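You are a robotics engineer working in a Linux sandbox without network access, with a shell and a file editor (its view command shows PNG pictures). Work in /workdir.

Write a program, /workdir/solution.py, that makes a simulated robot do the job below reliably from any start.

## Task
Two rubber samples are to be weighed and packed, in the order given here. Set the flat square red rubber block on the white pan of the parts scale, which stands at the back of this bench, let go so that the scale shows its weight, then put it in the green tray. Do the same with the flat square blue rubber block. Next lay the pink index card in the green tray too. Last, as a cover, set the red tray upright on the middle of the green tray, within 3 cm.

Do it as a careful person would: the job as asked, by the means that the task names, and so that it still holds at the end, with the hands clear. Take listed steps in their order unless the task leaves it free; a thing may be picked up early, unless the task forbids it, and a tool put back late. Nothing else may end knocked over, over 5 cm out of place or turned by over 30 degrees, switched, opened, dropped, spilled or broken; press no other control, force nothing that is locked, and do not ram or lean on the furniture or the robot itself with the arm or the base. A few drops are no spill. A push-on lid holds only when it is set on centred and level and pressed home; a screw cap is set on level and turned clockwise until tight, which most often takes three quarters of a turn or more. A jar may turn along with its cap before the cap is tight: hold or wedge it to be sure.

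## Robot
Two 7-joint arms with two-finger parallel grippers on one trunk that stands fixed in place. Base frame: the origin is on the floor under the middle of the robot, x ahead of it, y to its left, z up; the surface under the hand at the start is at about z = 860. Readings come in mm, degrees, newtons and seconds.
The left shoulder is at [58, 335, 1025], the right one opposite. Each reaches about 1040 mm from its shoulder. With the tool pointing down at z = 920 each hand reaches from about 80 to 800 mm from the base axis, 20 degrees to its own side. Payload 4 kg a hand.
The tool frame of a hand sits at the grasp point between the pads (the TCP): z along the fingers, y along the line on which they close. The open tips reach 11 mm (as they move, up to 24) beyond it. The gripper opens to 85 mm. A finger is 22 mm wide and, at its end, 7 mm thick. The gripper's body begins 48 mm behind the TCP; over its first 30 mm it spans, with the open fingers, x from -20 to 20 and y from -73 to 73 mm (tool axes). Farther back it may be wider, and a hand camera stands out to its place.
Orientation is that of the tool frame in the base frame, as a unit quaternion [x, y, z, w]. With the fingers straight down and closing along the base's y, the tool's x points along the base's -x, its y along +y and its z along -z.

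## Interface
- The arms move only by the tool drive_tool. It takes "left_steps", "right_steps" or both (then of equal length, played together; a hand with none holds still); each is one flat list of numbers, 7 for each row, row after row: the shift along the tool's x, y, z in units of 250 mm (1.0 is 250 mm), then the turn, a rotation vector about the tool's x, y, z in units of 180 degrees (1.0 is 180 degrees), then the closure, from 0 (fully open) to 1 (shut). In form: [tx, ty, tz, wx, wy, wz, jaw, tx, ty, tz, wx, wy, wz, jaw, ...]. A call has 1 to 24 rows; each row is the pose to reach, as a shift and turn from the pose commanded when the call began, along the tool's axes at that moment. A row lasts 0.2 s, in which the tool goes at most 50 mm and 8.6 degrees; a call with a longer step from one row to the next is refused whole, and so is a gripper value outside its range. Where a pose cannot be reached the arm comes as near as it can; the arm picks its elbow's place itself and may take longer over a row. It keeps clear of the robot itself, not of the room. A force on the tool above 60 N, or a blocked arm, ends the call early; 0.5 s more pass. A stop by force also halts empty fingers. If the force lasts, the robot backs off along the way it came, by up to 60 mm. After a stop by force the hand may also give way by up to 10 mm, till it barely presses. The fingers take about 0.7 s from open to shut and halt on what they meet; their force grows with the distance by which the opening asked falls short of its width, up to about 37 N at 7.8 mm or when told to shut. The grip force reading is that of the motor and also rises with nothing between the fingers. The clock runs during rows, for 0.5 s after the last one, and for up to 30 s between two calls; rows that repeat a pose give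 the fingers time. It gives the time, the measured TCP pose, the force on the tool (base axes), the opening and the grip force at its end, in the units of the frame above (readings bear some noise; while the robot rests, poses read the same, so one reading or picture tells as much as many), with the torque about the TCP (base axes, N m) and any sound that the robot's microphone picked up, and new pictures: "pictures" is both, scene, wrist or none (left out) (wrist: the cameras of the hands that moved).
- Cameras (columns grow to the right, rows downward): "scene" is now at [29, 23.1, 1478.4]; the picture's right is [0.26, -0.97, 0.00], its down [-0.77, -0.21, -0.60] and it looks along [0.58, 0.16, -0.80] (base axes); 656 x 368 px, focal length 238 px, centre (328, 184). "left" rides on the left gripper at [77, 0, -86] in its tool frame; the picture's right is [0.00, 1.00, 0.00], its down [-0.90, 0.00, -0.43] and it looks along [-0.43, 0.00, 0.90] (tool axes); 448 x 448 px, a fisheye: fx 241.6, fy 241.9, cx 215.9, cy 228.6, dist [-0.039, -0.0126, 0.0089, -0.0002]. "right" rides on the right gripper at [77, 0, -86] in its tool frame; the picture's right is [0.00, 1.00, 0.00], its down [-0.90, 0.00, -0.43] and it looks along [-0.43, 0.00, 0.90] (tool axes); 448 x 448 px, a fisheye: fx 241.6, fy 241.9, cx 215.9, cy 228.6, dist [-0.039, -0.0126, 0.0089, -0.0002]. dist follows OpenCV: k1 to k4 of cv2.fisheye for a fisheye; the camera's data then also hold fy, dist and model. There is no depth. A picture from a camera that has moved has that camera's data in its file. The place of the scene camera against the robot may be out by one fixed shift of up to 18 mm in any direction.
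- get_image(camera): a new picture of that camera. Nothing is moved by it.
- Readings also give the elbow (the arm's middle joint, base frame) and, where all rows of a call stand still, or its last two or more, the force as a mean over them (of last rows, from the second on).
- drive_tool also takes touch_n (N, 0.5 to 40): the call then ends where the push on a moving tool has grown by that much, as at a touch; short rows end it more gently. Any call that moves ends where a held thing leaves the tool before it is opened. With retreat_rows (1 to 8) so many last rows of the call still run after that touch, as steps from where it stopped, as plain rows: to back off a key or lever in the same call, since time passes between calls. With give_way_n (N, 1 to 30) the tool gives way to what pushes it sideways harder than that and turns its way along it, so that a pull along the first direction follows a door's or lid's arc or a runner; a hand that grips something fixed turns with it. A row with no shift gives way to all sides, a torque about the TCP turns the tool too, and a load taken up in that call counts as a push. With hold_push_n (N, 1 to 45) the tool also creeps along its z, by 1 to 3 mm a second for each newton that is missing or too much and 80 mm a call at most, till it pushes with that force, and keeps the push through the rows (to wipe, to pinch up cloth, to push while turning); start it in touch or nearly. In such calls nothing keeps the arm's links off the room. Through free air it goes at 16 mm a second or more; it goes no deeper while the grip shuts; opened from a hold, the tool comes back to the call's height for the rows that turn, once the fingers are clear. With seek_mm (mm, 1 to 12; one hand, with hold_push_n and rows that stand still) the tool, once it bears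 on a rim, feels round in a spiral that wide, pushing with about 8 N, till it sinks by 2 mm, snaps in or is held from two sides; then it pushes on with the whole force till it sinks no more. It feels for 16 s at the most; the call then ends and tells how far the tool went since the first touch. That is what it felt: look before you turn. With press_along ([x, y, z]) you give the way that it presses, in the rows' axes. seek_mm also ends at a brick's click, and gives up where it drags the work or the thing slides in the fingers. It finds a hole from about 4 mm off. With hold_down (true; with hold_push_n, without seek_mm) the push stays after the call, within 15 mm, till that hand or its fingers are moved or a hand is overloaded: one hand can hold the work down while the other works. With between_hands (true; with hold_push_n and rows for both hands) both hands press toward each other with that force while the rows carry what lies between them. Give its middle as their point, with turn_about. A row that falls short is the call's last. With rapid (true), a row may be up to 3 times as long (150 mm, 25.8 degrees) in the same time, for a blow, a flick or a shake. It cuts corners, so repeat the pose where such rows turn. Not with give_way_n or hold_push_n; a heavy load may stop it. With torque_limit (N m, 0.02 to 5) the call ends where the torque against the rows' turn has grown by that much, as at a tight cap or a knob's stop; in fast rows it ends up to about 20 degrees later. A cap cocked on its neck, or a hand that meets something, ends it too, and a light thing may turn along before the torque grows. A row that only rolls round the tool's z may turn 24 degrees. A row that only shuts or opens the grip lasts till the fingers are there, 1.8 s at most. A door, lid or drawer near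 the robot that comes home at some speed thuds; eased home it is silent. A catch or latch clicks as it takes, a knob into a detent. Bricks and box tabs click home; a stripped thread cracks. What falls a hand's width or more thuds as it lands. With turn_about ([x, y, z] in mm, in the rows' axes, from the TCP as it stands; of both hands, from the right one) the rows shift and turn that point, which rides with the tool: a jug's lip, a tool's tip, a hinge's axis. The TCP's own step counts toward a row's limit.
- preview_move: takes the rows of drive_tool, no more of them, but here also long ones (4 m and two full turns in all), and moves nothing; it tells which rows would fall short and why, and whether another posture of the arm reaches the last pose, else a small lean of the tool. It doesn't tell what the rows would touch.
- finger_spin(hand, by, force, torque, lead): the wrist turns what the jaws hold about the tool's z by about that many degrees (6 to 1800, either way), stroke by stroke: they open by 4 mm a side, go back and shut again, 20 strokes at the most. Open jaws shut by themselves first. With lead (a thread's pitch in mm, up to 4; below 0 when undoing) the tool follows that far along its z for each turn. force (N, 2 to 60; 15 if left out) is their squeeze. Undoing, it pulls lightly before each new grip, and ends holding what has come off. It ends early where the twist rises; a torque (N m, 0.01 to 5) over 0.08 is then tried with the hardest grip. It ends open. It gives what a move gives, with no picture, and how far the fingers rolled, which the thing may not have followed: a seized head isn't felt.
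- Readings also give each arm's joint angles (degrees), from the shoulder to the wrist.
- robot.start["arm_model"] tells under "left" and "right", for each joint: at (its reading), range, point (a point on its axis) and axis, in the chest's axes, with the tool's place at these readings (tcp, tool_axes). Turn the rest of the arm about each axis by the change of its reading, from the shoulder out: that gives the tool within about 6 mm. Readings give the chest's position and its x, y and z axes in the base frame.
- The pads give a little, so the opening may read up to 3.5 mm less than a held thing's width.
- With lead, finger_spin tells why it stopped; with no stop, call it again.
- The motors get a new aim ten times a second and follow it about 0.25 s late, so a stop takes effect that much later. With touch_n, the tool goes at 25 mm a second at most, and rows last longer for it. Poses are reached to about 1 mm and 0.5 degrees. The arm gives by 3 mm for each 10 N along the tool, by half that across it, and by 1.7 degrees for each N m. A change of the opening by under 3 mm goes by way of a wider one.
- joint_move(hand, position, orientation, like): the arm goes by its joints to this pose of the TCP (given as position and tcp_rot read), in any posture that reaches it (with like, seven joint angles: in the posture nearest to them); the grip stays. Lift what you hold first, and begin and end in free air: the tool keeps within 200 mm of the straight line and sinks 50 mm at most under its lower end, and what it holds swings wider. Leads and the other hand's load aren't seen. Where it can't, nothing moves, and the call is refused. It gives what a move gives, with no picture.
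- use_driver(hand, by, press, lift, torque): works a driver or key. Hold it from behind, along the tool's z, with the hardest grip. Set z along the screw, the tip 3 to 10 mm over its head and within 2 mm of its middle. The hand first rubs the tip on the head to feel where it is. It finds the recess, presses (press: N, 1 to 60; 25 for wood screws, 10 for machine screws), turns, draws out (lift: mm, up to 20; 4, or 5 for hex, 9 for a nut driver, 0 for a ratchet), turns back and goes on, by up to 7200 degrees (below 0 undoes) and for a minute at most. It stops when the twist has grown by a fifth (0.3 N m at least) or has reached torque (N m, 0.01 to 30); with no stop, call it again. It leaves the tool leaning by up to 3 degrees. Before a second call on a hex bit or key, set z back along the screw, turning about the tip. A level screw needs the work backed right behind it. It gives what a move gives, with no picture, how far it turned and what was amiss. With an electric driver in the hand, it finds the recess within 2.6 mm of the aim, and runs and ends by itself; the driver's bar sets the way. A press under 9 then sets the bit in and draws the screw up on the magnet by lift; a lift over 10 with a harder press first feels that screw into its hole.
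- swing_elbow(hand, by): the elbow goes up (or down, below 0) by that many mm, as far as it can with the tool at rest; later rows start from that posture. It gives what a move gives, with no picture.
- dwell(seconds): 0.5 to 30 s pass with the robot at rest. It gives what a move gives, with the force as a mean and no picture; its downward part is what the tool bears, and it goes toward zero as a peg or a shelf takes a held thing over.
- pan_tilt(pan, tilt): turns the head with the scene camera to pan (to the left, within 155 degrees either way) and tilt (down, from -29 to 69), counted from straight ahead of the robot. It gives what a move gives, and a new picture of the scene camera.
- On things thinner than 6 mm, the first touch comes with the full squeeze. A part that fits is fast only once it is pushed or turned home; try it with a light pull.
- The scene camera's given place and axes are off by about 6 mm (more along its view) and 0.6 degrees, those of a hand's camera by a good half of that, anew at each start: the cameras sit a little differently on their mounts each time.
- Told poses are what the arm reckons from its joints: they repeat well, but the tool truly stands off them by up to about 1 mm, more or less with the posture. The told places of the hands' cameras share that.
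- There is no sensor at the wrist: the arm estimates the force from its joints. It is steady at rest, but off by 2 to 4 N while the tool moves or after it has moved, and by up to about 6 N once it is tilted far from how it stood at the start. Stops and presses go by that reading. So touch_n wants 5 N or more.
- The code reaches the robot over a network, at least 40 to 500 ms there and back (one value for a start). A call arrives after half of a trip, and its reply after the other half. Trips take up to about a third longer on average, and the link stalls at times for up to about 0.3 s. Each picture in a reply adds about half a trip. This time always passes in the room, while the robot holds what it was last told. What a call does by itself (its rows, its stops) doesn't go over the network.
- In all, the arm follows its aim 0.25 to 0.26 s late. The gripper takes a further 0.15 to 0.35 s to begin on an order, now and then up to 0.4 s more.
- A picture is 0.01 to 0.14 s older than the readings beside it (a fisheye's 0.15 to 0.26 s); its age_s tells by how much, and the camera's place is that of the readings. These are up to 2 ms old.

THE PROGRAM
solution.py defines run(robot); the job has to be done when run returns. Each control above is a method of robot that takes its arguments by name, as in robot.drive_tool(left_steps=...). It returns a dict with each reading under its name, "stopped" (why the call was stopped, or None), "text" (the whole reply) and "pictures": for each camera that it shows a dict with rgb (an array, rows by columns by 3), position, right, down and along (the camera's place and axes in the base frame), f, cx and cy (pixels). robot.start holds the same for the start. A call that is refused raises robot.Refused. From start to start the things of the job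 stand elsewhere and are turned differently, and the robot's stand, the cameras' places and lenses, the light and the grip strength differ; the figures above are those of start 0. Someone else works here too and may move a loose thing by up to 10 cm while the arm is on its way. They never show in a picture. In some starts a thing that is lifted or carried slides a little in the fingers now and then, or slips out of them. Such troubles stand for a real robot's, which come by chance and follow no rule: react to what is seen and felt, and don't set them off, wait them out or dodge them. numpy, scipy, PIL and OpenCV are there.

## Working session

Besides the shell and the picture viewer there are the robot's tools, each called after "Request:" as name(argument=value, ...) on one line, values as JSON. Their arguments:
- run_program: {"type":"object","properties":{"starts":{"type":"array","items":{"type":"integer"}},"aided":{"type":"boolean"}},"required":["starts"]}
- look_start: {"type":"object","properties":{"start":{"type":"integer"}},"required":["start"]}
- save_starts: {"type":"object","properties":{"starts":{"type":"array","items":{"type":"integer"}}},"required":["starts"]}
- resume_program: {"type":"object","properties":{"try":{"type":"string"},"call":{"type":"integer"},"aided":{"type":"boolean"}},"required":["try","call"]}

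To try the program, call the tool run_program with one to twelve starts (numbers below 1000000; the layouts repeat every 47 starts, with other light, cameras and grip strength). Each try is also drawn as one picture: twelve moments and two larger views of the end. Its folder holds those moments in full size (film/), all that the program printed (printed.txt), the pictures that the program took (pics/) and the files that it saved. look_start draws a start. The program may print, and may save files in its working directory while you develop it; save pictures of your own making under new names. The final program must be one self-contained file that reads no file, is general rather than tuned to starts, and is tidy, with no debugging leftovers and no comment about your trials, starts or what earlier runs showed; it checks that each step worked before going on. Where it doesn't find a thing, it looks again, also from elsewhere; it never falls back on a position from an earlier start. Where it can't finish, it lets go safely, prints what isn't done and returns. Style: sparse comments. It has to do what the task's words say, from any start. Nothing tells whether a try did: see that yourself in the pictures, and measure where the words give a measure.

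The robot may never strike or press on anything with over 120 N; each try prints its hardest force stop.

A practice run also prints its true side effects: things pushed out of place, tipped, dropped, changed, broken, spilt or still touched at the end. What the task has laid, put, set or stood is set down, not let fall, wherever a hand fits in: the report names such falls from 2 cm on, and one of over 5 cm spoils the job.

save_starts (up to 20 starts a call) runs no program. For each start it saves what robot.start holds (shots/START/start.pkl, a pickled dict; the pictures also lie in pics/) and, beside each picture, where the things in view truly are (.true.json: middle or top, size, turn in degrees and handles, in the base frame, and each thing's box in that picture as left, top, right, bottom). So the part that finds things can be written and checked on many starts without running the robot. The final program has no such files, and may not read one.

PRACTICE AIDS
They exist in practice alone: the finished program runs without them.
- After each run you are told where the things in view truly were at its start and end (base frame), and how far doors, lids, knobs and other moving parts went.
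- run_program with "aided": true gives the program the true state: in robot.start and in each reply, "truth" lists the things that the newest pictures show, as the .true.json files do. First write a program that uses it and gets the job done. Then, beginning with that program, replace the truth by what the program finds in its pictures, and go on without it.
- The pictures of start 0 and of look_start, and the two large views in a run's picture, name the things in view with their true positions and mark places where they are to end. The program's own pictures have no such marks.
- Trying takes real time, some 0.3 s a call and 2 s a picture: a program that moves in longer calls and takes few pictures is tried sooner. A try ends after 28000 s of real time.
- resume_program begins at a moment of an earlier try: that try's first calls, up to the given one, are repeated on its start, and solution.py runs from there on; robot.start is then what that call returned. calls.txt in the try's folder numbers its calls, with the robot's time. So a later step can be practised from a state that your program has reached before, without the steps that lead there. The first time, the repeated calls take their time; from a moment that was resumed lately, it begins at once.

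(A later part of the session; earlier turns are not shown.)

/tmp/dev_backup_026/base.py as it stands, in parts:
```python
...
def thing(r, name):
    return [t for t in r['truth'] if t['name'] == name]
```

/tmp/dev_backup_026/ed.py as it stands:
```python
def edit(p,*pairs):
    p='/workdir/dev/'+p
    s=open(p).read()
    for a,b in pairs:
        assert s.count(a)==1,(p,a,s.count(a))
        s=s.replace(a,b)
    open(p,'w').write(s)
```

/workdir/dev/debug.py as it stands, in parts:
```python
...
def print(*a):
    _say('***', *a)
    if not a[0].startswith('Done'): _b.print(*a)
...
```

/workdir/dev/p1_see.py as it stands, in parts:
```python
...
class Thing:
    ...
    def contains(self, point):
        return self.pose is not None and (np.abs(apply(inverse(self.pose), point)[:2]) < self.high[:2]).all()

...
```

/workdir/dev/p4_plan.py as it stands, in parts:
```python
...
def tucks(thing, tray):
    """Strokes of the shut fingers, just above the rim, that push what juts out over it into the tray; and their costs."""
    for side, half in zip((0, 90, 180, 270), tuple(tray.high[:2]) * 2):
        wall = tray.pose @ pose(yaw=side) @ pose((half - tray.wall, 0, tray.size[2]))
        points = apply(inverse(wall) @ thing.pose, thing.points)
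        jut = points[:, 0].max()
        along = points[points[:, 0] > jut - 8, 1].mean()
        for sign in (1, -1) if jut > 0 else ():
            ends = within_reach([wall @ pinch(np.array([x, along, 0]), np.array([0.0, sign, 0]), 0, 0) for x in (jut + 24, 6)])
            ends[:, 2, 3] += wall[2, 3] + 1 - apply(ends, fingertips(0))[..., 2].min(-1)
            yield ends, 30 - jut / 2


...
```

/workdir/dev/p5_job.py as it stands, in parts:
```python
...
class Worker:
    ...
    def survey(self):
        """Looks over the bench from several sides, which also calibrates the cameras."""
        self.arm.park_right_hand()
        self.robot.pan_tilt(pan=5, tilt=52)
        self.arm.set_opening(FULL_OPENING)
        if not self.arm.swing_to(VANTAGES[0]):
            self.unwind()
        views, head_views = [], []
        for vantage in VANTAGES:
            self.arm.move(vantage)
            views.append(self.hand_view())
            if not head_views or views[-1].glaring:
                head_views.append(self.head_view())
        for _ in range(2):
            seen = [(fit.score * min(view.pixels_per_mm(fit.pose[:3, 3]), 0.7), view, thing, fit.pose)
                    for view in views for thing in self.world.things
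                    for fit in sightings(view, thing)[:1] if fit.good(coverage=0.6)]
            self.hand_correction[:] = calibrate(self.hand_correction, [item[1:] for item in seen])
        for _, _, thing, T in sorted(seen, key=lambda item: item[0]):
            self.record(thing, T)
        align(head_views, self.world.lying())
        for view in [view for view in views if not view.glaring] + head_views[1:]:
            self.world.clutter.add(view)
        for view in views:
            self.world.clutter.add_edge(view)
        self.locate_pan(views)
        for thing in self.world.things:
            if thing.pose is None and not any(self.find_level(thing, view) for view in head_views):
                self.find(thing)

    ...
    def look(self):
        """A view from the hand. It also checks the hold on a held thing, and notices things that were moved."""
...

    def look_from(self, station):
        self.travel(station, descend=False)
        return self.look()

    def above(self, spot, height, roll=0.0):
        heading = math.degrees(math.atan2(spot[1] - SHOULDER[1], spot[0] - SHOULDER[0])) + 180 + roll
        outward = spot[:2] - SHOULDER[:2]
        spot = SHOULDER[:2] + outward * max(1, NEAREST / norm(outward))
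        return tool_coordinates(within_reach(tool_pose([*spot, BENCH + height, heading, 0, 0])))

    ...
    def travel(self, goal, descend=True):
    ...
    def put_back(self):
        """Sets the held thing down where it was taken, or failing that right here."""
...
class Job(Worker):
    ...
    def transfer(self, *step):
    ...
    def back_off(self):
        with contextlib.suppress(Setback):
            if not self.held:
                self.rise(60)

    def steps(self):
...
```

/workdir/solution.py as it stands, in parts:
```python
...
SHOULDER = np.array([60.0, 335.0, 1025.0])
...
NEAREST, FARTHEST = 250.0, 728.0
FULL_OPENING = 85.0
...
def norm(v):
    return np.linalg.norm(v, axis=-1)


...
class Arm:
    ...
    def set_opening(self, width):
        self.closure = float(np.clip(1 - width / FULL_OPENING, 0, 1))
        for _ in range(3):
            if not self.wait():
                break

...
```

```bash
cd /workdir; cat dev/p5_job.py | sed -n 331,700p; cat dev/debug.py; cat dev/exp_chaos.py dev/resume.sh dev/exp_resume.py dev/sum.sh
```

```text
            if cost < WORST_COST and self.arm.can_follow(within_reach(shifted(tool, 80 * UP)), tool):
                return grasp, detour
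        return None, False

    def cramped(self, thing, grasp):
        return not grasp or self.world.gap(apply(thing.pose @ grasp.before, hand_points(grasp.opening)), thing) < 3

    def nudge(self, thing):
        """Shifts a thing with the fingertips to where it lies better; tells whether there was a way to."""
        if thing.wall or thing.nudges >= 4 or tilt_of(thing.pose) > 50 or self.red_tray.contains(thing.foot):
            return False
        if self.green_tray.contains(thing.foot):  # to press on it here would drag the tray along
            opening, beyond, contact = 0, 0, {"touch_n": 8}
            strokes = tucks(thing, self.green_tray) if thing is self.card else []
        else:
            opening, beyond, contact = int(thing.size[1] - 34), 10, {"hold_push_n": 6}
            motion = self.world.roomier_place(thing)
            strokes = [] if motion is None else drags(thing, motion, opening)
        for start, end in self.world.ranked_strokes(thing, strokes, opening)[:4]:
            hover, expected = within_reach(shifted(start, 70 * UP)), thing.pose
            if not self.arm.can_follow(hover, start, end):
                continue
            self.arm.set_opening(opening)
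            self.travel(hover)
            if self.track(self.look(), thing, 0.25) and self.near(thing, expected, 8) and self.lower(start, beyond) < 6:
                thing.nudges += 1
                self.go(end, step=8, turn=3, **contact)
                thing.last_spot = thing.last_spot + (end - start)[:2, 3]
            self.rise(60)
            thing.pose = None
            return True
        return False

    def pick(self, thing, grasp):
        """Picks a thing up, unless a closer look shows that it lies elsewhere; tells whether it did."""
        self.arm.set_opening(grasp.opening)
        tool, expected = thing.pose @ grasp.before, thing.pose
        up = upward(tool[:3, 1])
        tips = apply(tool, tip_reach(grasp.width) * UP)
        clear = np.clip(((apply(thing.pose, thing.points) - tips) @ up).max(), 2, 35)
        self.travel(shifted(tool, (clear + 75) * up))
        if not self.track(self.look(), thing):
            thing.pose = None
        elif self.near(thing, expected, 10):
            expected = thing.pose
            self.go(within_reach(shifted(thing.pose @ grasp.before, (clear + 10) * up)), step=15, turn=3)
            if self.track(self.look(), thing, 0.25) and self.near(thing, expected, 4):
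                self.close_on(thing, grasp, up)
                return True
            self.rise(50, up)
        return False

    def close_on(self, thing, grasp, up):
        target = thing.pose @ grasp.before
        self.go(within_reach(shifted(target, ((self.arm.pose - target)[:3, 3] @ up) * up)), step=5, turn=2)
        obstructed = self.lower(target, 7 if grasp.flush else 0, up) > 4
        if not obstructed:
            self.arm.set_opening(grasp.width - 10 if thing is self.card else 0)
        if obstructed or not -2.5 < self.arm.opening - grasp.width < (3 if np.allclose(grasp.before, grasp.after) else 18):
            self.arm.set_opening(grasp.opening)
            self.rise(50, up)
            self.world.failed_grasps.append(target)
            thing.pose = None
            raise Setback(f"the fingers did not get hold of the {thing.name}")
        self.source = self.arm.pose
        self.held, self.grasp = thing, grasp
        self.grip = inverse(self.source) @ target @ inverse(grasp.after)
        thing.pose, thing.views = None, []
        self.packed.pop(thing, None)
        if not grasp.flush:
            self.rise(30, up)
            self.look()

    # ---- setting down

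    def choose_placement(self, targets):
        options = self.world.placements(self.held, self.arm.pose, self.grip, targets(), release_opening(self.grasp.width),
                                        self.world.height_map())
        for _ in range(2):
            for cost, tool in options[:5]:
                if cost < WORST_COST and self.arm.can_follow(within_reach(shifted(tool, 70 * UP)), tool):
                    return tool
            if not self.arm.wound_up or self.grasp.flush:
                break
            self.unwind()
        raise Setback(f"there is no way to set the {self.held.name} down there")

    def place(self, targets, base=None):
        """Sets the held thing down on one of the targets; base is the loose thing that they belong to."""
        thing = self.held
        for _ in range(5):
            tool = self.choose_placement(targets)
            if self.grasp.flush:
                self.travel(shifted(tool, 8 * UP))
                self.go(shifted(tool, 2 * UP), step=3)
                return self.release()
            hover = shifted(tool, (45 if base and thing in self.blocks else 30) * UP)
            if thing.wall:
                inward = (tool @ self.grip)[:3, 3] - tool[:3, 3]
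                aside = 45 * np.sign(inward @ tool[:3, 1]) * tool[:3, 1] - 30 * tool[:3, 0]
                hover = shifted(hover, aside * (1, 1, 0))
            expected = base and base.pose
            self.travel(hover)
            view = self.look()
            if base and not self.track(view, base, 0.2) and not self.resight(base, [view, self.head_view()], 0.3):
                base.pose = None
                raise Setback(f"the {base.name} is no longer where it was")
            if base and not self.near(base, expected, 8):
                continue
            previous, tool = tool, self.choose_placement(targets)
            if difference(previous, tool)[0] > 25 or difference(previous, tool)[1] > 20:
                continue
            self.go(within_reach(shifted(tool, (hover[2, 3] - previous[2, 3]) * UP)), step=12, turn=3)
            if -22 < self.lower(tool, beyond=25) < (12 if thing is self.card else 8):
                return self.release()
            self.rise(45)
        raise Setback(f"the {thing.name} could not be set down")

    def release(self):
        thing, self.held = self.held, None
        self.record(thing, self.arm.pose @ self.grip)
        self.arm.set_opening(release_opening(self.grasp.width))
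        self.go(within_reach(shifted(self.arm.pose, 35 * UP)), step=8, turn=2)
        self.rise(55)

    def put_back(self):
        """Sets the held thing down where it was taken, or failing that right here."""
        thing = self.held
        try:
            self.travel(shifted(self.source, 30 * UP))
        except Setback:
            if not self.held:
                raise
        self.lower(shifted(self.arm.pose, (BENCH - apply(self.arm.pose @ self.grip, thing.points)[:, 2].min()) * UP), 3)
        self.release()
        thing.pose = None

    def inspect(self, thing, height):
        """Finds out how a thing lies that was just set down level at that height."""
        self.record(thing, pose((*thing.last_spot, height), yaw_of(thing.pose)))
        view = self.look()
        if norm(thing.last_spot - self.green_tray.last_spot) < 80 and not thing.wall:
            self.track(view, self.green_tray)
        if not self.track(view, thing):
            self.find(thing)


# ---------------------------------------------------------------- the job

MOST_MOVES, MOST_SETBACKS = 30, 10


def as_targets(pairs):
    poses, costs = zip(*pairs)
    return np.array(poses), np.array(costs, float)


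class Job(Worker):
    # ---- where things go; each target is a pose, with a cost, whose height is that of the support

    def on_pan(self):
        return as_targets((self.world.pan @ pose((*spot, 0), yaw), norm(spot) / 10)
                          for spot in ((0, 0), (-12, 18), (0, 25), (15, 20)) for yaw in range(0, 360, 10))

    def in_tray(self, block):
        tray, targets = self.green_tray, []
        others = [other for other in self.packed if other is not block]
        for x, y, yaw in itertools.product((-40, -33, -27, 27, 33, 40), (-12, 0, 12), range(0, 360, 15)):
            T = tray.pose @ pose((x, y, WALL), yaw)
            rim = apply(T, block.points[block.points[:, 2] > 15])
            gap = min(other.distance(rim).min() for other in [tray] + others)
            side_room = abs(x) - 22 * (abs(math.cos(math.radians(yaw))) + abs(math.sin(math.radians(yaw))))
            targets.append((T, (max(0, 10 - gap) / 2) ** 2 + (max(0, 8 - side_room) / 4) ** 2 + abs(y) / 10
                            + abs(abs(x) - 33) / 12 + abs(wrap(yaw, 90)) / 40))
        return as_targets(targets)

    def on_blocks(self):
        return as_targets((self.green_tray.pose @ pose((x, y, STACK_HEIGHT), yaw), abs(x) + abs(y))
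                          for x in (-2, 0, 2) for y in (-2, 0, 2) for yaw in (0, 180))

    def on_green_tray(self):
        return as_targets((self.green_tray.pose @ pose(self.green_tray.size * UP, yaw), 0) for yaw in (0, 180))

    def on_bare_bench(self, block):
        """Poses from which a block ends label up, or else a quarter turn nearer to that."""
        pitches = {0: 0, 25: 2, 45: 6}
        if block.pose is None or block.pose[2, 2] < -0.3:
            pitches.update({90: 20, 180: 60})
        return as_targets((pose((*spot, BENCH), yaw) @ pose(turn=(pitch, 0, 0)) @ pose(yaw=side), cost + extra)
                          for spot, cost in self.world.clear_spots(block.last_spot) for pitch, extra in pitches.items()
                          for yaw in range(0, 360, 20) for side in range(0, 360, 90))

    def over_edge(self):
        """Poses of the card with one end beyond the edge of the bench, where the fingers can take it deeply."""
        card, targets = self.card, []
        heights, y = self.world.height_map(3, modelled=True), self.world.clutter.left_edge - 30
        for x, yaw in itertools.product(range(340, 720, 15), (-90, 90)):
            T = pose((x, y, BENCH), yaw)
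            covered = heights[self.world.clutter.cells(apply(T, card.points * (1.3, 1.6, 1)))] > BENCH + 10
            targets.append((T, 60 * covered.mean() + 10 * covered.any() + abs(x - card.last_spot[0]) / 60))
        return as_targets(targets)

    # ---- checks

    def weighed(self, block):
        self.robot.dwell(seconds=2)
        return block.level and abs(block.pose[2, 3] - PAN_TOP) < 4 and block.lies_within(self.world.pan, PAN_HALF - 3)

    def stowed(self, thing):
        tray = self.green_tray
        if thing.pose[2, 2] < 0.97 or apply(thing.pose, thing.points)[:, 2].max() > BENCH + tray.size[2] \
                or not thing.lies_within(tray.pose, tray.high[:2]):
            return False
        self.packed[thing] = inverse(tray.pose) @ thing.pose
        return True

    def covers(self, tray):
        below = self.green_tray
        return tray.level and abs(tray.pose[2, 3] - BENCH - below.size[2]) < 4 and norm(tray.last_spot - below.last_spot) < 14

    # ---- steps

    def advance(self, thing, targets, base, check):
        """Does what brings a thing nearer to one of its targets; tells whether the check then finds it there."""
        if self.held:
            self.put_back()
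        if self.arm.wound_up:
            self.unwind()
        for needed in base, thing:
            if needed and needed.pose is None:
                self.find(needed)
        aside = None if thing.wall else self.over_edge if thing is self.card else lambda: self.on_bare_bench(thing)
        grasp, detour = self.choose_grasp(thing, targets, aside)
        if self.cramped(thing, grasp):
            if check(thing):
                return True
            if self.nudge(thing):
                return False
        if not grasp:
            thing.pose = None
            raise Setback(f"no grasp on the {thing.name} is in reach")
        if not self.pick(thing, grasp):
            return False
        if not detour:
            self.place(targets, base)
            self.inspect(thing, targets()[0][0, 2, 3])
            if not check(thing):
                raise Setback(f"the {thing.name} does not lie as it should")
            return True
        self.place(aside)
        if thing is self.card:
            self.inspect(thing, BENCH)
        else:
            thing.pose = None
        return False

    def transfer(self, *step):
        setbacks = 0
        for _ in range(MOST_MOVES):
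            try:
                if self.advance(*step):
                    return True
            except Setback as setback:
                print(f"Setback: {setback}.")
                self.back_off()
                setbacks += 1
                if setbacks == MOST_SETBACKS:
                    break
        return False

    def back_off(self):
        with contextlib.suppress(Setback):
            if not self.held:
                self.rise(60)

    def steps(self):
        steps = []
        for block in self.blocks:
            steps += [(f"weigh the {block.name}", block, self.on_pan, None, self.weighed),
                      (f"put the {block.name} in the green tray", block, functools.partial(self.in_tray, block),
                       self.green_tray, self.stowed)]
        return steps + [
            ("lay the index card in the green tray", self.card, self.on_blocks, self.green_tray, self.stowed),
            ("set the red tray on the green tray", self.red_tray, self.on_green_tray, self.green_tray, self.covers)]

    def run(self):
        steps = self.steps()
        try:
            self.survey()
            while steps and self.transfer(*steps[0][1:]):
                print("Done:", steps.pop(0)[0])
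            if self.held:
                self.put_back()
        except Setback as setback:
            print(f"Setback: {setback}.")
        self.back_off()
        if steps:
            print("Not done:", "; ".join(step[0] for step in steps))


def run(robot):
    Job(robot).run()


# ======== development logging
import pickle as _pk, time as _tm
_LAST = {}; _MOVED = lambda t: _LOG[-1]['poses'][t.name] is not t.pose; _LOG = []; _ROUTES = []; _J = [None]
def _f(T): return '(%.1f,%.1f,%.1f y%.1f t%.1f)' % (*T[:3,3], yaw_of(T), tilt_of(T))
import builtins as _b
_OUT = open('dev.txt', 'w'); _JOINTS = open('joints.txt', 'w')
def _say(*a): _b.print('%6.1f #%d' % (_J[0].arm.reply['time'], _N[0]), *a, file=_OUT, flush=True)
def print(*a):
    _say('***', *a)
    if not a[0].startswith('Done'): _b.print(*a)
_N = [0]; _TRUTH = [None]
class _R:
    def __init__(s, r): s.r = r; s.start = r.start; s.Refused = r.Refused
    def __getattr__(s, n):
        def call(**k):
            out = getattr(s.r, n)(**k); _N[0] += 1
            if out.get('truth') and out.get('pictures'): _TRUTH[0] = out['truth']
            if n == 'preview_move' and 'fall short' in out['text']: _say('preview', out['text'][:200])
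            if n in ('drive_tool', 'joint_move', 'swing_elbow'): _b.print(_N[0], n, out['left_position'], out['left_joint angles'], out['left_elbow'], file=_JOINTS, flush=True)
            if n == 'drive_tool':
                extra = [l for l in out['text'].split('\n') if any(w in l for w in ('sound', 'heard', 'thud', 'short'))]
                if out['stopped'] or extra: _say('   stop', str(out['stopped'])[:110], out['left_position'], out['left_contact_force'], out['left_opening'], extra)
            return out
        return call
def _true(thing, T):
    name = {'red block':'rubber sample','blue block':'rubber sample','green tray':'green parts tray','red tray':'red parts tray'}.get(thing.name, thing.name)
    c = [t for t in _TRUTH[0] or [] if t['name'] == name]
    if not c: return ''
    m = apply(T, thing.middle); t = min(c, key=lambda t: norm(np.array(t['centre']) - m))
    return 'err %s yaw %.1f truetilt %s' % ((m - t['centre']).round(1), wrap(yaw_of(T) - t['yaw'], thing.period), t['tilt'])
def _wrap(cls, name, after):
    f = getattr(cls, name)
    def g(self, *a, **k):
        t0 = _tm.process_time(); r = f(self, *a, **k); after(self, r, _tm.process_time() - t0, *a, **k); return r
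    setattr(cls, name, g)
_pic = Arm.picture
def _picture(self):
    p = _pic(self); j = _J[0]
    _LOG.append(dict(n=_N[0], picture=p, tool=self.pose, opening=self.opening, correction=j.hand_correction, truth=_TRUTH[0], held=j.held and j.held.name, grip=j.grip, poses={t.name: t.pose for t in j.world.things}, pan=j.world.pan))
    return p
Arm.picture = _picture
_wrap(Job, 'survey', lambda s, r, dt: (_say('survey cpu %.1f' % dt, s.hand_correction.round(2), s.head_correction.round(1), 'pan', s.world.pan is not None and _f(s.world.pan), 'edge', s.world.clutter.left_edge), [_say('  ', t.name, t.pose is not None and _f(t.pose)) for t in s.world.things]))
_wrap(Job, 'track', lambda s, r, dt, v, t, *a, **k: _say('track', t.name, r, _f(t.pose), _true(t, t.pose)))
_wrap(Job, 'find', lambda s, r, dt, t, *a, **k: _say('FOUND', t.name, _f(t.pose), 'up %.2f' % t.pose[2, 2], _true(t, t.pose)))
_wrap(Job, 'measure_hold', lambda s, r, dt, v: s.held and _say('hold', s.held.name, _f(s.arm.pose @ s.grip), _true(s.held, s.arm.pose @ s.grip), 'open', s.arm.opening))
_wrap(Job, 'choose_grasp', lambda s, g, dt, t, *a: _say('no grasp') if not g[0] else _say('grasp', t.name, _f(t.pose @ g[0].before), 'open', g[0].opening, 'detour' * g[1], 'flush' * g[0].flush, 'cost %.1f cpu %.1f' % (g[0].cost, dt)))
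_wrap(World, 'ranked_grasps', lambda s, r, dt, *a: _say('   ranked', len(r), sorted(round(c, 1) for c, _ in r)[:3]))
_wrap(Job, 'examine', lambda s, r, dt, t, spot: _say('examine', t.name, spot.round(), 'score %.2f' % r[0], r[1] is not None and _f(r[1])))
_wrap(Job, 'resight', lambda s, r, dt, t, *a: r and _say('resight', t.name, _f(t.pose), _true(t, t.pose)) if r and _LAST.get(t.name) is not t.pose and not _LAST.__setitem__(t.name, t.pose) and not t.views and _MOVED(t) else None)
_wrap(Job, 'choose_placement', lambda s, T, dt, *a: _say('placement', _f(T), 'thing', _f(T @ s.grip), 'cpu %.1f' % dt))
_wrap(Job, 'lower', lambda s, r, dt, *a, **k: _say('lower ends %.1f' % r, s.arm.reply['left_contact_force'], s.arm.reply['left_joint angles']))
_wrap(World, 'route', lambda s, r, dt, a, b, body, load, low: load is not None and (_say('route', a[:4].round(), r[len(r)//2, :3].round(), b[:4].round(), 'top %.0f cpu %.1f' % (r[:,2].max(), dt)), _ROUTES.append((len(_LOG), r, load))))
_wrap(Job, 'nudge', lambda s, r, dt, t: _say('*** nudge', t.name, r, 'cpu %.1f' % dt))
_wrap(World, 'roomier_place', lambda s, r, dt, t: _say('roomier', _f(t.pose), r is not None and _f(r @ t.pose)))
def run(robot):
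    _J[0] = job = Job(_R(robot))
    try: job.run()
    finally: _pk.dump(_LOG, open('log.pkl', 'wb')); _pk.dump(_ROUTES, open('routes.pkl', 'wb'))

# ======== experiment: forced drops and falsified memories
_CH = dict(drop=0.7, move=0.3, maxdrops={'red block': 2, 'blue block': 2, 'index card': 2, 'red tray': 2})
_rg = [None]; _plan = dict(count=None); _drops = collections.Counter()
def _rng():
    if _rg[0] is None: _rg[0] = np.random.default_rng(int(abs(sum(_J[0].robot.start['left_position'])) * 10) + _SEED)
    return _rg[0]
_SEED = 0
_close = Job.close_on
def _close_on(self, thing, grasp, up):
    _plan['count'] = None
    _close(self, thing, grasp, up)
    if not grasp.flush and _drops[thing.name] < _CH['maxdrops'][thing.name] and _rng().random() < _CH['drop']:
        _plan['frac'] = _rng().uniform(0.15, 1.0); _plan['count'] = 'next'
Job.close_on = _close_on
_travel = Job.travel
def _travel2(self, goal, descend=True):
    if self.held and _plan['count'] == 'next': _plan['count'] = 'armed'
    return _travel(self, goal, descend)
Job.travel = _travel2
_path = Arm.path
def _path2(self, w, step, turn=6.0):
    p = _path(self, w, step, turn)
    if _plan['count'] == 'armed': _plan['count'] = int(len(p) * _plan['frac'])
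    return p
Arm.path = _path2
_drive = Arm.drive
def _drive2(self, rows, **o):
    j = _J[0]; n = len(rows) // 7
    if j.held and isinstance(_plan['count'], int):
        if _plan['count'] >= n: _plan['count'] -= n
        else:
            k = _plan['count']; _plan['count'] = None; _drops[j.held.name] += 1
            r = np.array(rows).reshape(-1, 7); r = np.concatenate([r, r[-1:], r[-1:], r[-1:]])[:k + 4]
            r[max(k - 2, 0):, 6] = max(0, 1 - (j.grasp.width + 14) / 85)
            _drive(self, r.ravel().tolist()); _drive(self, [0, 0, 0, 0, 0, 0, r[-1, 6]] * 3)
            _drive(self, [0, 0, 0, 0, 0, 0, self.closure] * 4)
            _say('*** FORCED DROP', j.held.name, _f(self.pose @ j.grip), 'opening', self.opening)
            return 'the held thing left the tool'
    return _drive(self, rows, **o)
Arm.drive = _drive2
_transfer = Job.transfer
def _transfer2(self, thing, targets, base, check):
    for t in thing, base:
        if t is not None and t.pose is not None and t.level and t.pose[2, 3] < BENCH + 2 and _rng().random() < _CH['move']:
            a, d = _rng().uniform(0, 2 * np.pi), _rng().uniform(40, 100)
            self.record(t, shifted(t.pose @ pose(yaw=_rng().uniform(-20, 20)), (d * np.cos(a), d * np.sin(a), 0)))
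            _say('*** FALSIFIED', t.name, _f(t.pose), 'by %.0f' % d)
    return _transfer(self, thing, targets, base, check)
Job.transfer = _transfer2
#!/bin/sh
./build.sh dev && echo "_FIRST, _LASTSTEP = $1, $2" >> solution.py && cat dev/exp_resume.py >> solution.py

# ======== experiment: begin at a later step
_steps = Job.steps
Job.steps = lambda self: _steps(self)[_FIRST:_LASTSTEP]
_findq = Job.find
def _find2(self, thing):
    if _SURVEYING[0] and thing in self.blocks[:_FIRST // 2]: return
    return _findq(self, thing)
Job.find = _find2
_SURVEYING = [False]
_survey = Job.survey
def _survey2(self):
    self.arm.set_opening(85); self.rise(60)
    _SURVEYING[0] = True; _survey(self); _SURVEYING[0] = False
    for b in self.blocks[:_FIRST // 2]:
        if b.pose is not None:
            self.record(b, pose((*b.pose[:2, 3], 864), yaw_of(b.pose))); self.stowed(b)
    t = self.steps()[0][1]; t.pose = None
Job.survey = _survey2
#!/bin/sh
# short digest of dev logs
for d in "$@"; do echo "== $d"; grep -E '\*\*\*|FOUND|examine|resight|False|survey|left the tool|preview' $d/dev.txt | grep -v 'Done' | cut -c1-170; done
```

```bash
cd /workdir; cat > /tmp/e2.py <<'EOF'
exec(open('dev/ed.py').read())
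edit('p5_job.py',
('''    def look_from(self, station):
        self.travel(station, descend=False)
        return self.look()
''','''    def look_from(self, station):
        """A view from the station, or from as near to it as the empty hand gets."""
        with contextlib.suppress(Setback):
            self.travel(station, descend=False)
        return self.look()
'''),
('''        spot = SHOULDER[:2] + outward * max(1, NEAREST / norm(outward))
''','''        spot = SHOULDER[:2] + outward * np.clip(norm(outward), NEAREST, FARTHEST + 170) / norm(outward)
'''),
('''        if not self.held:
            self.arm.set_opening(FULL_OPENING)
        tried''','''        self.arm.set_opening(FULL_OPENING)
        tried'''),
('''        if norm(thing.last_spot - self.green_tray.last_spot) < 80 and not thing.wall:
''','''        if self.green_tray.contains(thing.foot) and not thing.wall:
'''),
('''        if self.held:
            self.put_back()
        if self.arm.wound_up:
''','''        if self.world.pan is None:
            self.survey()
        if self.held:
            self.put_back()
        if self.arm.wound_up:
'''),
('''        try:
            self.survey()
            while steps and self.transfer(*steps[0][1:]):
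                print("Done:", steps.pop(0)[0])
            if self.held:
                self.put_back()
        except Setback as setback:
            print(f"Setback: {setback}.")
        self.back_off()
''','''        while steps and self.transfer(*steps[0][1:]):
            print("Done:", steps.pop(0)[0])
        with contextlib.suppress(Setback):
            if self.held:
                self.put_back()
        self.back_off()
'''))
EOF
python3 /tmp/e2.py; sed -i 's/^def _transfer2(self, thing, targets, base, check):/def _transfer2(self, thing, targets, base, check):\n    if self.world.pan is None: self.survey()/' dev/exp_chaos.py; dev/resume.sh 4 5; python3 -c "import solution"; python3 -m pyflakes solution.py 2>&1 | head; tail -30 runs/022_start955/calls.txt | head -3; grep -n "^ *275\b" runs/022_start955/calls.txt
```

```text
python3.13: No module named pyflakes
338 693.1 s drive_tool
339 693.9 s drive_tool
340 698.9 s drive_tool
275:275 528.8 s drive_tool
```

Request:
resume_program(try="022_start955", call=275, aided=true)

```text
start 955: the program ran to its end; ended at 785 s after 105 calls; force stops 0; side effects: none; picture: runs/027_start955/film.png
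truly, at the start (base frame, mm): rubber sample middle [863.0, 181.0, 868.0], turned 135.0 degrees; parts scale pan top [485.0, -255.0, 898.0], turned -180.0 degrees; green parts tray middle [717.0, 75.0, 877.0], turned 69.0 degrees; rubber sample middle [373.0, 114.0, 868.0], turned 91.0 degrees; index card middle [362.0, 221.0, 861.0], turned -97.0 degrees; red parts tray middle [418.0, -42.0, 877.0], turned 24.0 degrees; parts scale power switch middle [358.0, -188.0, 927.0], turned to 44.0 degrees (shut 0.0, open 44.0); parts scale tare button middle [305.0, -189.0, 917.0], slid to -0.0 (shut 0.0, open 3.0); parts scale hold button middle [252.0, -189.0, 917.0], slid to -0.0 (shut 0.0, open 3.0); rubber stamp middle [240.0, 100.0, 899.0], turned -180.0 degrees; nose cone middle [240.0, -84.0, 897.0], turned 177.0 degrees; parts scale load cell middle [485.0, -255.0, 895.0], slid to 0.0 (shut -1.0, open 4.0); parts scale cord middle [296.0, -414.0, 874.0]; servo tester pulse dial middle [693.0, -186.0, 921.0], turned to 0.0 degrees (shut 0.0, open 100.0); parts scale plug middle [285.0, -496.0, 960.0], turned 180.0 degrees
truly, at the end (base frame, mm): rubber sample middle [705.0, 45.0, 872.0], turned 85.0 degrees; parts scale pan top [485.0, -255.0, 898.0], turned -180.0 degrees; green parts tray middle [717.0, 75.0, 877.0], turned 69.0 degrees; rubber sample middle [726.0, 102.0, 872.0], turned 144.0 degrees; index card middle [701.0, 84.0, 881.0], turned -111.0 degrees; red parts tray middle [418.0, -42.0, 877.0], turned 24.0 degrees; parts scale plug middle [285.0, -496.0, 960.0], turned 180.0 degrees; servo middle [760.0, -94.0, 878.0], turned 175.0 degrees; servo middle [840.0, -94.0, 878.0], turned -173.0 degrees; servo tester power switch middle [773.0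, -179.0, 920.0], turned to -0.0 degrees (shut 0.0, open 44.0); servo tester pulse dial middle [693.0, -186.0, 921.0], turned to 0.0 degrees (shut 0.0, open 100.0); servo middle [920.0, -94.0, 878.0], turned -178.0 degrees; parts scale cord middle [296.0, -414.0, 874.0]; servo tester middle [770.0, -230.0, 920.0], turned 180.0 degrees; servo tester pointer middle [855.0, -266.0, 918.0], turned to 0.0 degrees (shut -50.0, open 50.0); hardness tester ram middle [1015.0, -215.0, 1015.0], slid to 0.0 (shut 0.0, open 46.0)
truly, parts that move: parts scale power switch turns from 0 (shut) to 44 (open) degrees: 44 at the start, 44 to 44 on the way, 44 at the end; parts scale tare button slides from 0 (shut) to 3 (open) mm: -0 at the start, -0 to -0 on the way, -0 at the end; parts scale hold button slides from 0 (shut) to 3 (open) mm: -0 at the start, -0 to -0 on the way, -0 at the end; parts scale load cell slides from -1 (shut) to 4 (open) mm: 0 at the start, 0 to 0 on the way, -0 at the end; servo tester pulse dial turns from 0 (shut) to 100 (open) degrees: 0 at the start, 0 to 0 on the way, 0 at the end; hardness tester zero button slides from 0 (shut) to 3 (open) mm: -0 at the start, -0 to -0 on the way, -0 at the end; hardness tester ram slides from 0 (shut) to 46 (open) mm: 0 at the start, 0 to 0 on the way, 0 at the end; servo tester power switch turns from 0 (shut) to 44 (open) degrees: -0 at the start, -0 to -0 on the way, -0 at the end
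Setback: no grasp on the index card is in reach.
Setback: no grasp on the index card is in reach.
Setback: no grasp on the index card is in reach.
Setback: no grasp on the index card is in reach.
```

```bash
cd /workdir; cut -c1-170 runs/027_start955/dev.txt
```

```text
 591.4 #27 track green tray True (716.2,75.5,860.0 y68.9 t0.0) err [-0.8  0.5  0.5] yaw -0.1 truetilt 0
 591.4 #27 examine index card [676. 105.] score 0.76 (672.8,94.8,896.2 y-110.8 t20.6)
 591.4 #27 FOUND index card (672.8,94.8,896.2 y-110.8 t20.6) up 0.94 err [0.1 0.7 4.1] yaw 0.2 truetilt 21
 591.4 #27 survey cpu 11.5 [ 0.01 -0.73 -1.16  0.47 -0.33 -0.28] [ -1.8   2.  -24.8  -0.6   0.4   0.4] pan (485.4,-258.0,898.0 y-0.4 t0.0) edge 317.0
 591.4 #27    red block False
 591.4 #27    blue block False
 591.4 #27    index card (672.8,94.8,896.2 y-110.8 t20.6)
 591.4 #27    green tray (716.2,75.5,860.0 y68.9 t0.0)
 591.4 #27    red tray (417.8,-41.7,860.0 y24.3 t0.0)
 615.3 #36 track green tray True (716.0,75.3,860.0 y68.9 t0.0) err [-1.   0.3  0.5] yaw -0.1 truetilt 0
 615.3 #36 examine index card [665.  98.] score 0.77 (672.6,94.7,895.7 y69.2 t19.6)
 615.3 #36 FOUND index card (672.6,94.7,895.7 y69.2 t19.6) up 0.94 err [-0.1  0.6  3.6] yaw 0.2 truetilt 21
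 615.3 #36    ranked 0 []
 615.3 #36    ranked 0 []
 615.3 #36 no grasp
 625.5 #40 track index card True (672.1,94.9,894.9 y69.0 t19.7) err [-0.6  0.7  2.8] yaw 0.0 truetilt 21
 632.3 #42 lower ends -0.0 [0.3, 0.6, -0.5] [21.6, 44.9, 1.2, 62.2, -0.5, 73.2, 0.5]
 637.1 #44 *** nudge index card True cpu 1.4
 657.1 #53 track green tray True (715.9,75.6,860.0 y68.8 t0.0) err [-1.1  0.6  0.5] yaw -0.2 truetilt 0
 657.1 #53 examine index card [695.  86.] score 0.86 (699.8,84.6,891.4 y-111.2 t10.3)
 657.1 #53 FOUND index card (699.8,84.6,891.4 y-111.2 t10.3) up 0.98 err [-0.1  0.6  5.4] yaw -0.2 truetilt 11
 657.1 #53    ranked 0 []
 657.1 #53    ranked 0 []
 657.1 #53 no grasp
 657.1 #53 *** nudge index card False cpu 0.0
 657.1 #53 *** Setback: no grasp on the index card is in reach.
 682.0 #63 track green tray True (716.1,75.4,860.0 y68.8 t0.0) err [-0.9  0.4  0.5] yaw -0.2 truetilt 0
 682.0 #63 examine index card [696.  86.] score 0.84 (700.2,84.5,891.2 y-111.2 t10.2)
 682.0 #63 FOUND index card (700.2,84.5,891.2 y-111.2 t10.2) up 0.98 err [0.3 0.4 5.2] yaw -0.2 truetilt 11
 682.0 #63    ranked 0 []
 682.0 #63    ranked 0 []
 682.0 #63 no grasp
 682.0 #63 *** nudge index card False cpu 0.0
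 682.0 #63 *** Setback: no grasp on the index card is in reach.
 708.0 #73 track green tray True (715.8,75.5,860.0 y68.9 t0.0) err [-1.2  0.5  0.5] yaw -0.1 truetilt 0
 708.0 #73 examine index card [696.  86.] score 0.85 (699.6,84.2,890.4 y68.7 t9.5)
 708.0 #73 FOUND index card (699.6,84.2,890.4 y68.7 t9.5) up 0.99 err [-0.3  0.2  4.4] yaw -0.3 truetilt 11
 708.0 #73    ranked 0 []
 708.0 #73    ranked 0 []
 708.0 #73 no grasp
 708.0 #73 *** nudge index card False cpu 0.0
 708.0 #73 *** Setback: no grasp on the index card is in reach.
 733.2 #83 track green tray True (716.1,75.5,860.0 y68.8 t0.0) err [-0.9  0.5  0.5] yaw -0.2 truetilt 0
 733.2 #83 examine index card [696.  86.] score 0.85 (700.2,84.9,891.2 y-111.0 t10.8)
 733.2 #83 FOUND index card (700.2,84.9,891.2 y-111.0 t10.8) up 0.98 err [0.3 0.8 5.2] yaw 0.0 truetilt 11
 733.2 #83    ranked 0 []
 733.2 #83    ranked 0 []
 733.2 #83 no grasp
 733.2 #83 *** nudge index card False cpu 0.0
 733.2 #83 *** Setback: no grasp on the index card is in reach.
 758.0 #93 track green tray True (715.8,75.6,860.0 y68.8 t0.0) err [-1.2  0.6  0.5] yaw -0.2 truetilt 0
 758.0 #93 examine index card [696.  86.] score 0.86 (699.4,84.5,890.5 y-111.2 t8.9)
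 758.0 #93 FOUND index card (699.4,84.5,890.5 y-111.2 t8.9) up 0.99 err [-0.5  0.4  4.5] yaw -0.2 truetilt 11
 758.0 #93    ranked 0 []
 758.0 #93    ranked 0 []
 758.0 #93 no grasp
 766.9 #97 track index card True (699.6,84.9,890.7 y-111.3 t9.9) err [-0.2  0.8  4.7] yaw -0.3 truetilt 11
 773.3 #99 lower ends 0.5 [-0.8, 0.1, 0.0] [20.9, 49.1, 0.3, 53.6, -0.3, 77.5, 0.7]
 776.9 #101 *** nudge index card True cpu 0.8
 782.1 #104 FOUND index card (700.0,84.2,880.0 y69.0 t0.0) up 1.00 err [-1.   0.2  0. ] yaw 0.0 truetilt 0
 782.1 #104    ranked 67 [np.float64(1027.3), np.float64(1027.5), np.float64(1027.6)]
 782.1 #104    ranked 9 [np.float64(1022.3), np.float64(1022.5), np.float64(1023.2)]
 782.1 #104 no grasp
 782.1 #104 *** Done: lay the index card in the green tray
```

View /workdir/runs/027_start955/film.png

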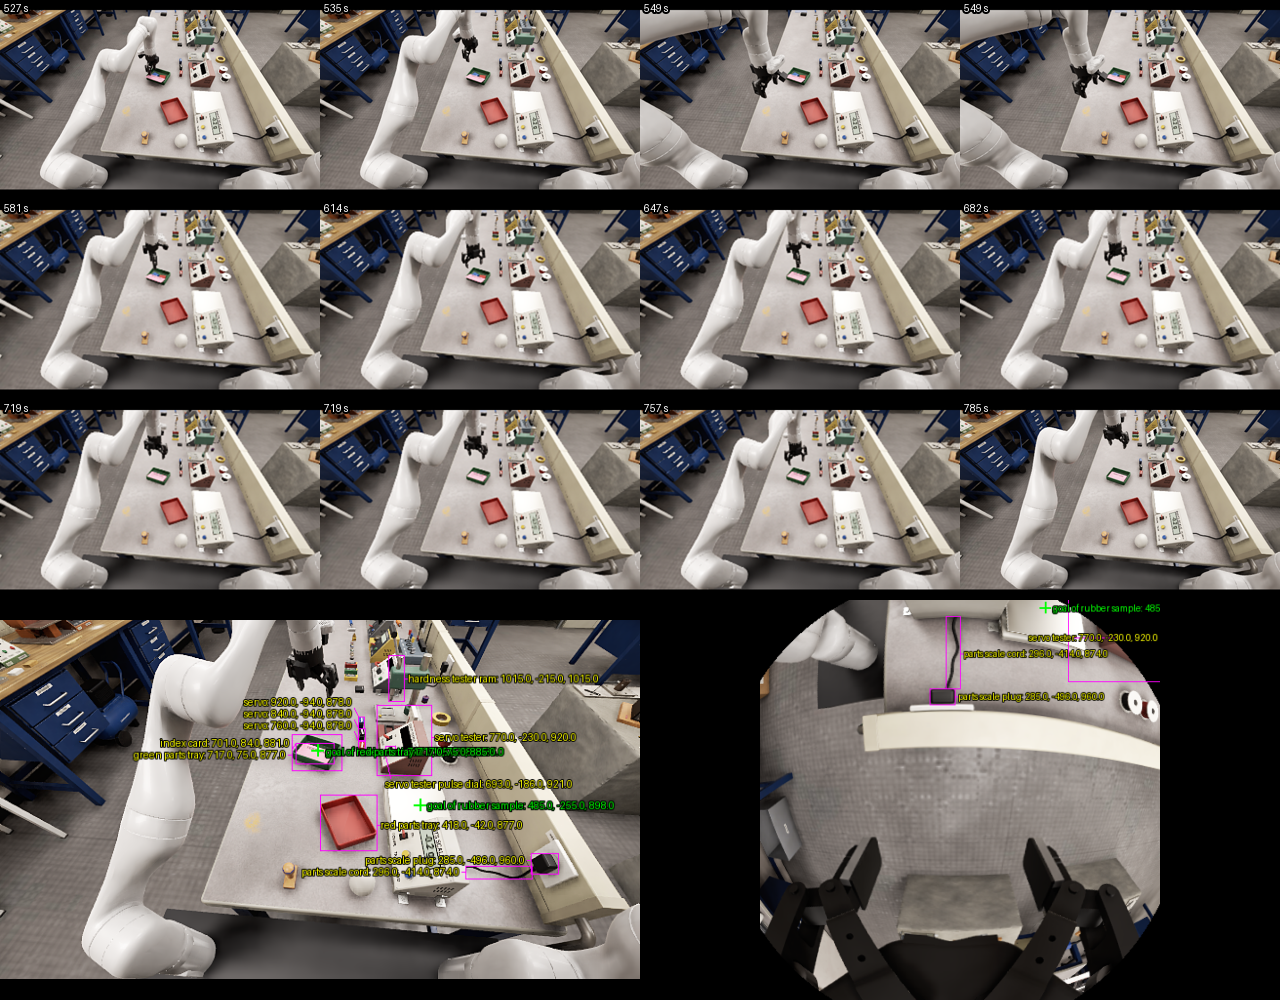

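```bash
cd /workdir; python3 - <<'EOF'
exec(open('dev/ed.py').read())
edit('p4_plan.py',("if jut > 0 else ():","if jut > -4 else ():"),("for x in (jut + 24, 6)])","for x in (jut + 24, -1)])"))
EOF
dev/resume.sh 4 5
```

```text
(no output)
```

Request:
resume_program(try="022_start955", call=275, aided=true)

```text
start 955: the program ran to its end; ended at 682 s after 65 calls; force stops 0; side effects: none; picture: runs/028_start955/film.png
truly, at the start (base frame, mm): rubber sample middle [863.0, 181.0, 868.0], turned 135.0 degrees; parts scale pan top [485.0, -255.0, 898.0], turned -180.0 degrees; green parts tray middle [717.0, 75.0, 877.0], turned 69.0 degrees; rubber sample middle [373.0, 114.0, 868.0], turned 91.0 degrees; index card middle [362.0, 221.0, 861.0], turned -97.0 degrees; red parts tray middle [418.0, -42.0, 877.0], turned 24.0 degrees; parts scale power switch middle [358.0, -188.0, 927.0], turned to 44.0 degrees (shut 0.0, open 44.0); parts scale tare button middle [305.0, -189.0, 917.0], slid to -0.0 (shut 0.0, open 3.0); parts scale hold button middle [252.0, -189.0, 917.0], slid to -0.0 (shut 0.0, open 3.0); rubber stamp middle [240.0, 100.0, 899.0], turned -180.0 degrees; nose cone middle [240.0, -84.0, 897.0], turned 177.0 degrees; parts scale load cell middle [485.0, -255.0, 895.0], slid to 0.0 (shut -1.0, open 4.0); parts scale cord middle [296.0, -414.0, 874.0]; servo tester pulse dial middle [693.0, -186.0, 921.0], turned to 0.0 degrees (shut 0.0, open 100.0); parts scale plug middle [285.0, -496.0, 960.0], turned 180.0 degrees
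truly, at the end (base frame, mm): rubber sample middle [705.0, 45.0, 872.0], turned 85.0 degrees; parts scale pan top [485.0, -255.0, 898.0], turned -180.0 degrees; green parts tray middle [717.0, 75.0, 877.0], turned 69.0 degrees; rubber sample middle [726.0, 102.0, 872.0], turned 144.0 degrees; index card middle [702.0, 84.0, 881.0], turned -111.0 degrees; red parts tray middle [418.0, -42.0, 877.0], turned 24.0 degrees; parts scale plug middle [285.0, -496.0, 960.0], turned 180.0 degrees; servo middle [760.0, -94.0, 878.0], turned 175.0 degrees; servo middle [840.0, -94.0, 878.0], turned -173.0 degrees; servo tester power switch middle [773.0, -179.0, 920.0], turned to -0.0 degrees (shut 0.0, open 44.0); servo tester pulse dial middle [693.0, -186.0, 921.0], turned to 0.0 degrees (shut 0.0, open 100.0); servo middle [920.0, -94.0, 878.0], turned -178.0 degrees; parts scale cord middle [296.0, -414.0, 874.0]; servo tester middle [770.0, -230.0, 920.0], turned 180.0 degrees; servo tester pointer middle [855.0, -266.0, 918.0], turned to 0.0 degrees (shut -50.0, open 50.0); hardness tester ram middle [1015.0, -215.0, 1015.0], slid to 0.0 (shut 0.0, open 46.0)
truly, parts that move: parts scale power switch turns from 0 (shut) to 44 (open) degrees: 44 at the start, 44 to 44 on the way, 44 at the end; parts scale tare button slides from 0 (shut) to 3 (open) mm: -0 at the start, -0 to -0 on the way, -0 at the end; parts scale hold button slides from 0 (shut) to 3 (open) mm: -0 at the start, -0 to -0 on the way, -0 at the end; parts scale load cell slides from -1 (shut) to 4 (open) mm: 0 at the start, 0 to 0 on the way, -0 at the end; servo tester pulse dial turns from 0 (shut) to 100 (open) degrees: 0 at the start, 0 to 0 on the way, 0 at the end; hardness tester zero button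 slides from 0 (shut) to 3 (open) mm: -0 at the start, -0 to -0 on the way, -0 at the end; hardness tester ram slides from 0 (shut) to 46 (open) mm: 0 at the start, 0 to 0 on the way, 0 at the end; servo tester power switch turns from 0 (shut) to 44 (open) degrees: -0 at the start, -0 to -0 on the way, -0 at the end
```

Request:
resume_program(try="022_start956", call=394, aided=true)

```text
start 956: the program ran to its end; ended at 899 s after 92 calls; force stops 0; side effects: none; picture: runs/029_start956/film.png
truly, at the start (base frame, mm): rubber sample middle [829.0, 194.0, 868.0], turned 3.0 degrees; parts scale pan top [535.0, -255.0, 898.0], turned 180.0 degrees; green parts tray middle [691.0, 235.0, 877.0], turned 93.0 degrees; rubber sample middle [279.0, 271.0, 868.0], turned 32.0 degrees; index card middle [456.0, 229.0, 861.0], turned 75.0 degrees; red parts tray middle [614.0, -22.0, 877.0], turned -169.0 degrees; parts scale power switch middle [408.0, -188.0, 927.0], turned to 44.0 degrees (shut 0.0, open 44.0); parts scale tare button middle [355.0, -189.0, 917.0], slid to -0.0 (shut 0.0, open 3.0); parts scale hold button middle [302.0, -189.0, 917.0], slid to -0.0 (shut 0.0, open 3.0); nose cone middle [290.0, 22.0, 897.0], turned 177.0 degrees; parts scale load cell middle [535.0, -255.0, 895.0], slid to 0.0 (shut -1.0, open 4.0); rubber stamp middle [290.0, 100.0, 899.0], turned 180.0 degrees; servo tester pulse dial middle [743.0, -186.0, 921.0], turned to 0.0 degrees (shut 0.0, open 100.0); servo middle [810.0, 12.0, 878.0], turned 175.0 degrees; servo tester power switch middle [823.0, -180.0, 920.0], turned to -0.0 degrees (shut 0.0, open 44.0); parts scale cord middle [345.0, -414.0, 874.0]
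truly, at the end (base frame, mm): parts scale pan top [535.0, -255.0, 898.0], turned 180.0 degrees; green parts tray middle [691.0, 235.0, 877.0], turned 93.0 degrees; index card middle [691.0, 234.0, 881.0], turned 92.0 degrees; red parts tray middle [614.0, -22.0, 877.0], turned -169.0 degrees; parts scale plug middle [335.0, -496.0, 960.0], turned 180.0 degrees; servo middle [810.0, 12.0, 878.0], turned 175.0 degrees; parts scale cord middle [345.0, -414.0, 874.0]; servo middle [890.0, 12.0, 878.0], turned -173.0 degrees; servo middle [970.0, 12.0, 878.0], turned -178.0 degrees
truly, parts that move: parts scale power switch turns from 0 (shut) to 44 (open) degrees: 44 at the start, 44 to 44 on the way, 44 at the end; parts scale tare button slides from 0 (shut) to 3 (open) mm: -0 at the start, -0 to -0 on the way, -0 at the end; parts scale hold button slides from 0 (shut) to 3 (open) mm: -0 at the start, -0 to -0 on the way, -0 at the end; parts scale load cell slides from -1 (shut) to 4 (open) mm: 0 at the start, 0 to 0 on the way, -0 at the end; servo tester pulse dial turns from 0 (shut) to 100 (open) degrees: 0 at the start, 0 to 0 on the way, 0 at the end; servo tester power switch turns from 0 (shut) to 44 (open) degrees: -0 at the start, -0 to -0 on the way, -0 at the end; hardness tester zero button slides from 0 (shut) to 3 (open) mm: -0 at the start, -0 to -0 on the way, -0 at the end; servo tester pointer turns from -50 (shut) to 50 (open) degrees: 0 at the start, 0 to 0 on the way, 0 at the end
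Setback: the fingers did not get hold of the index card.
```

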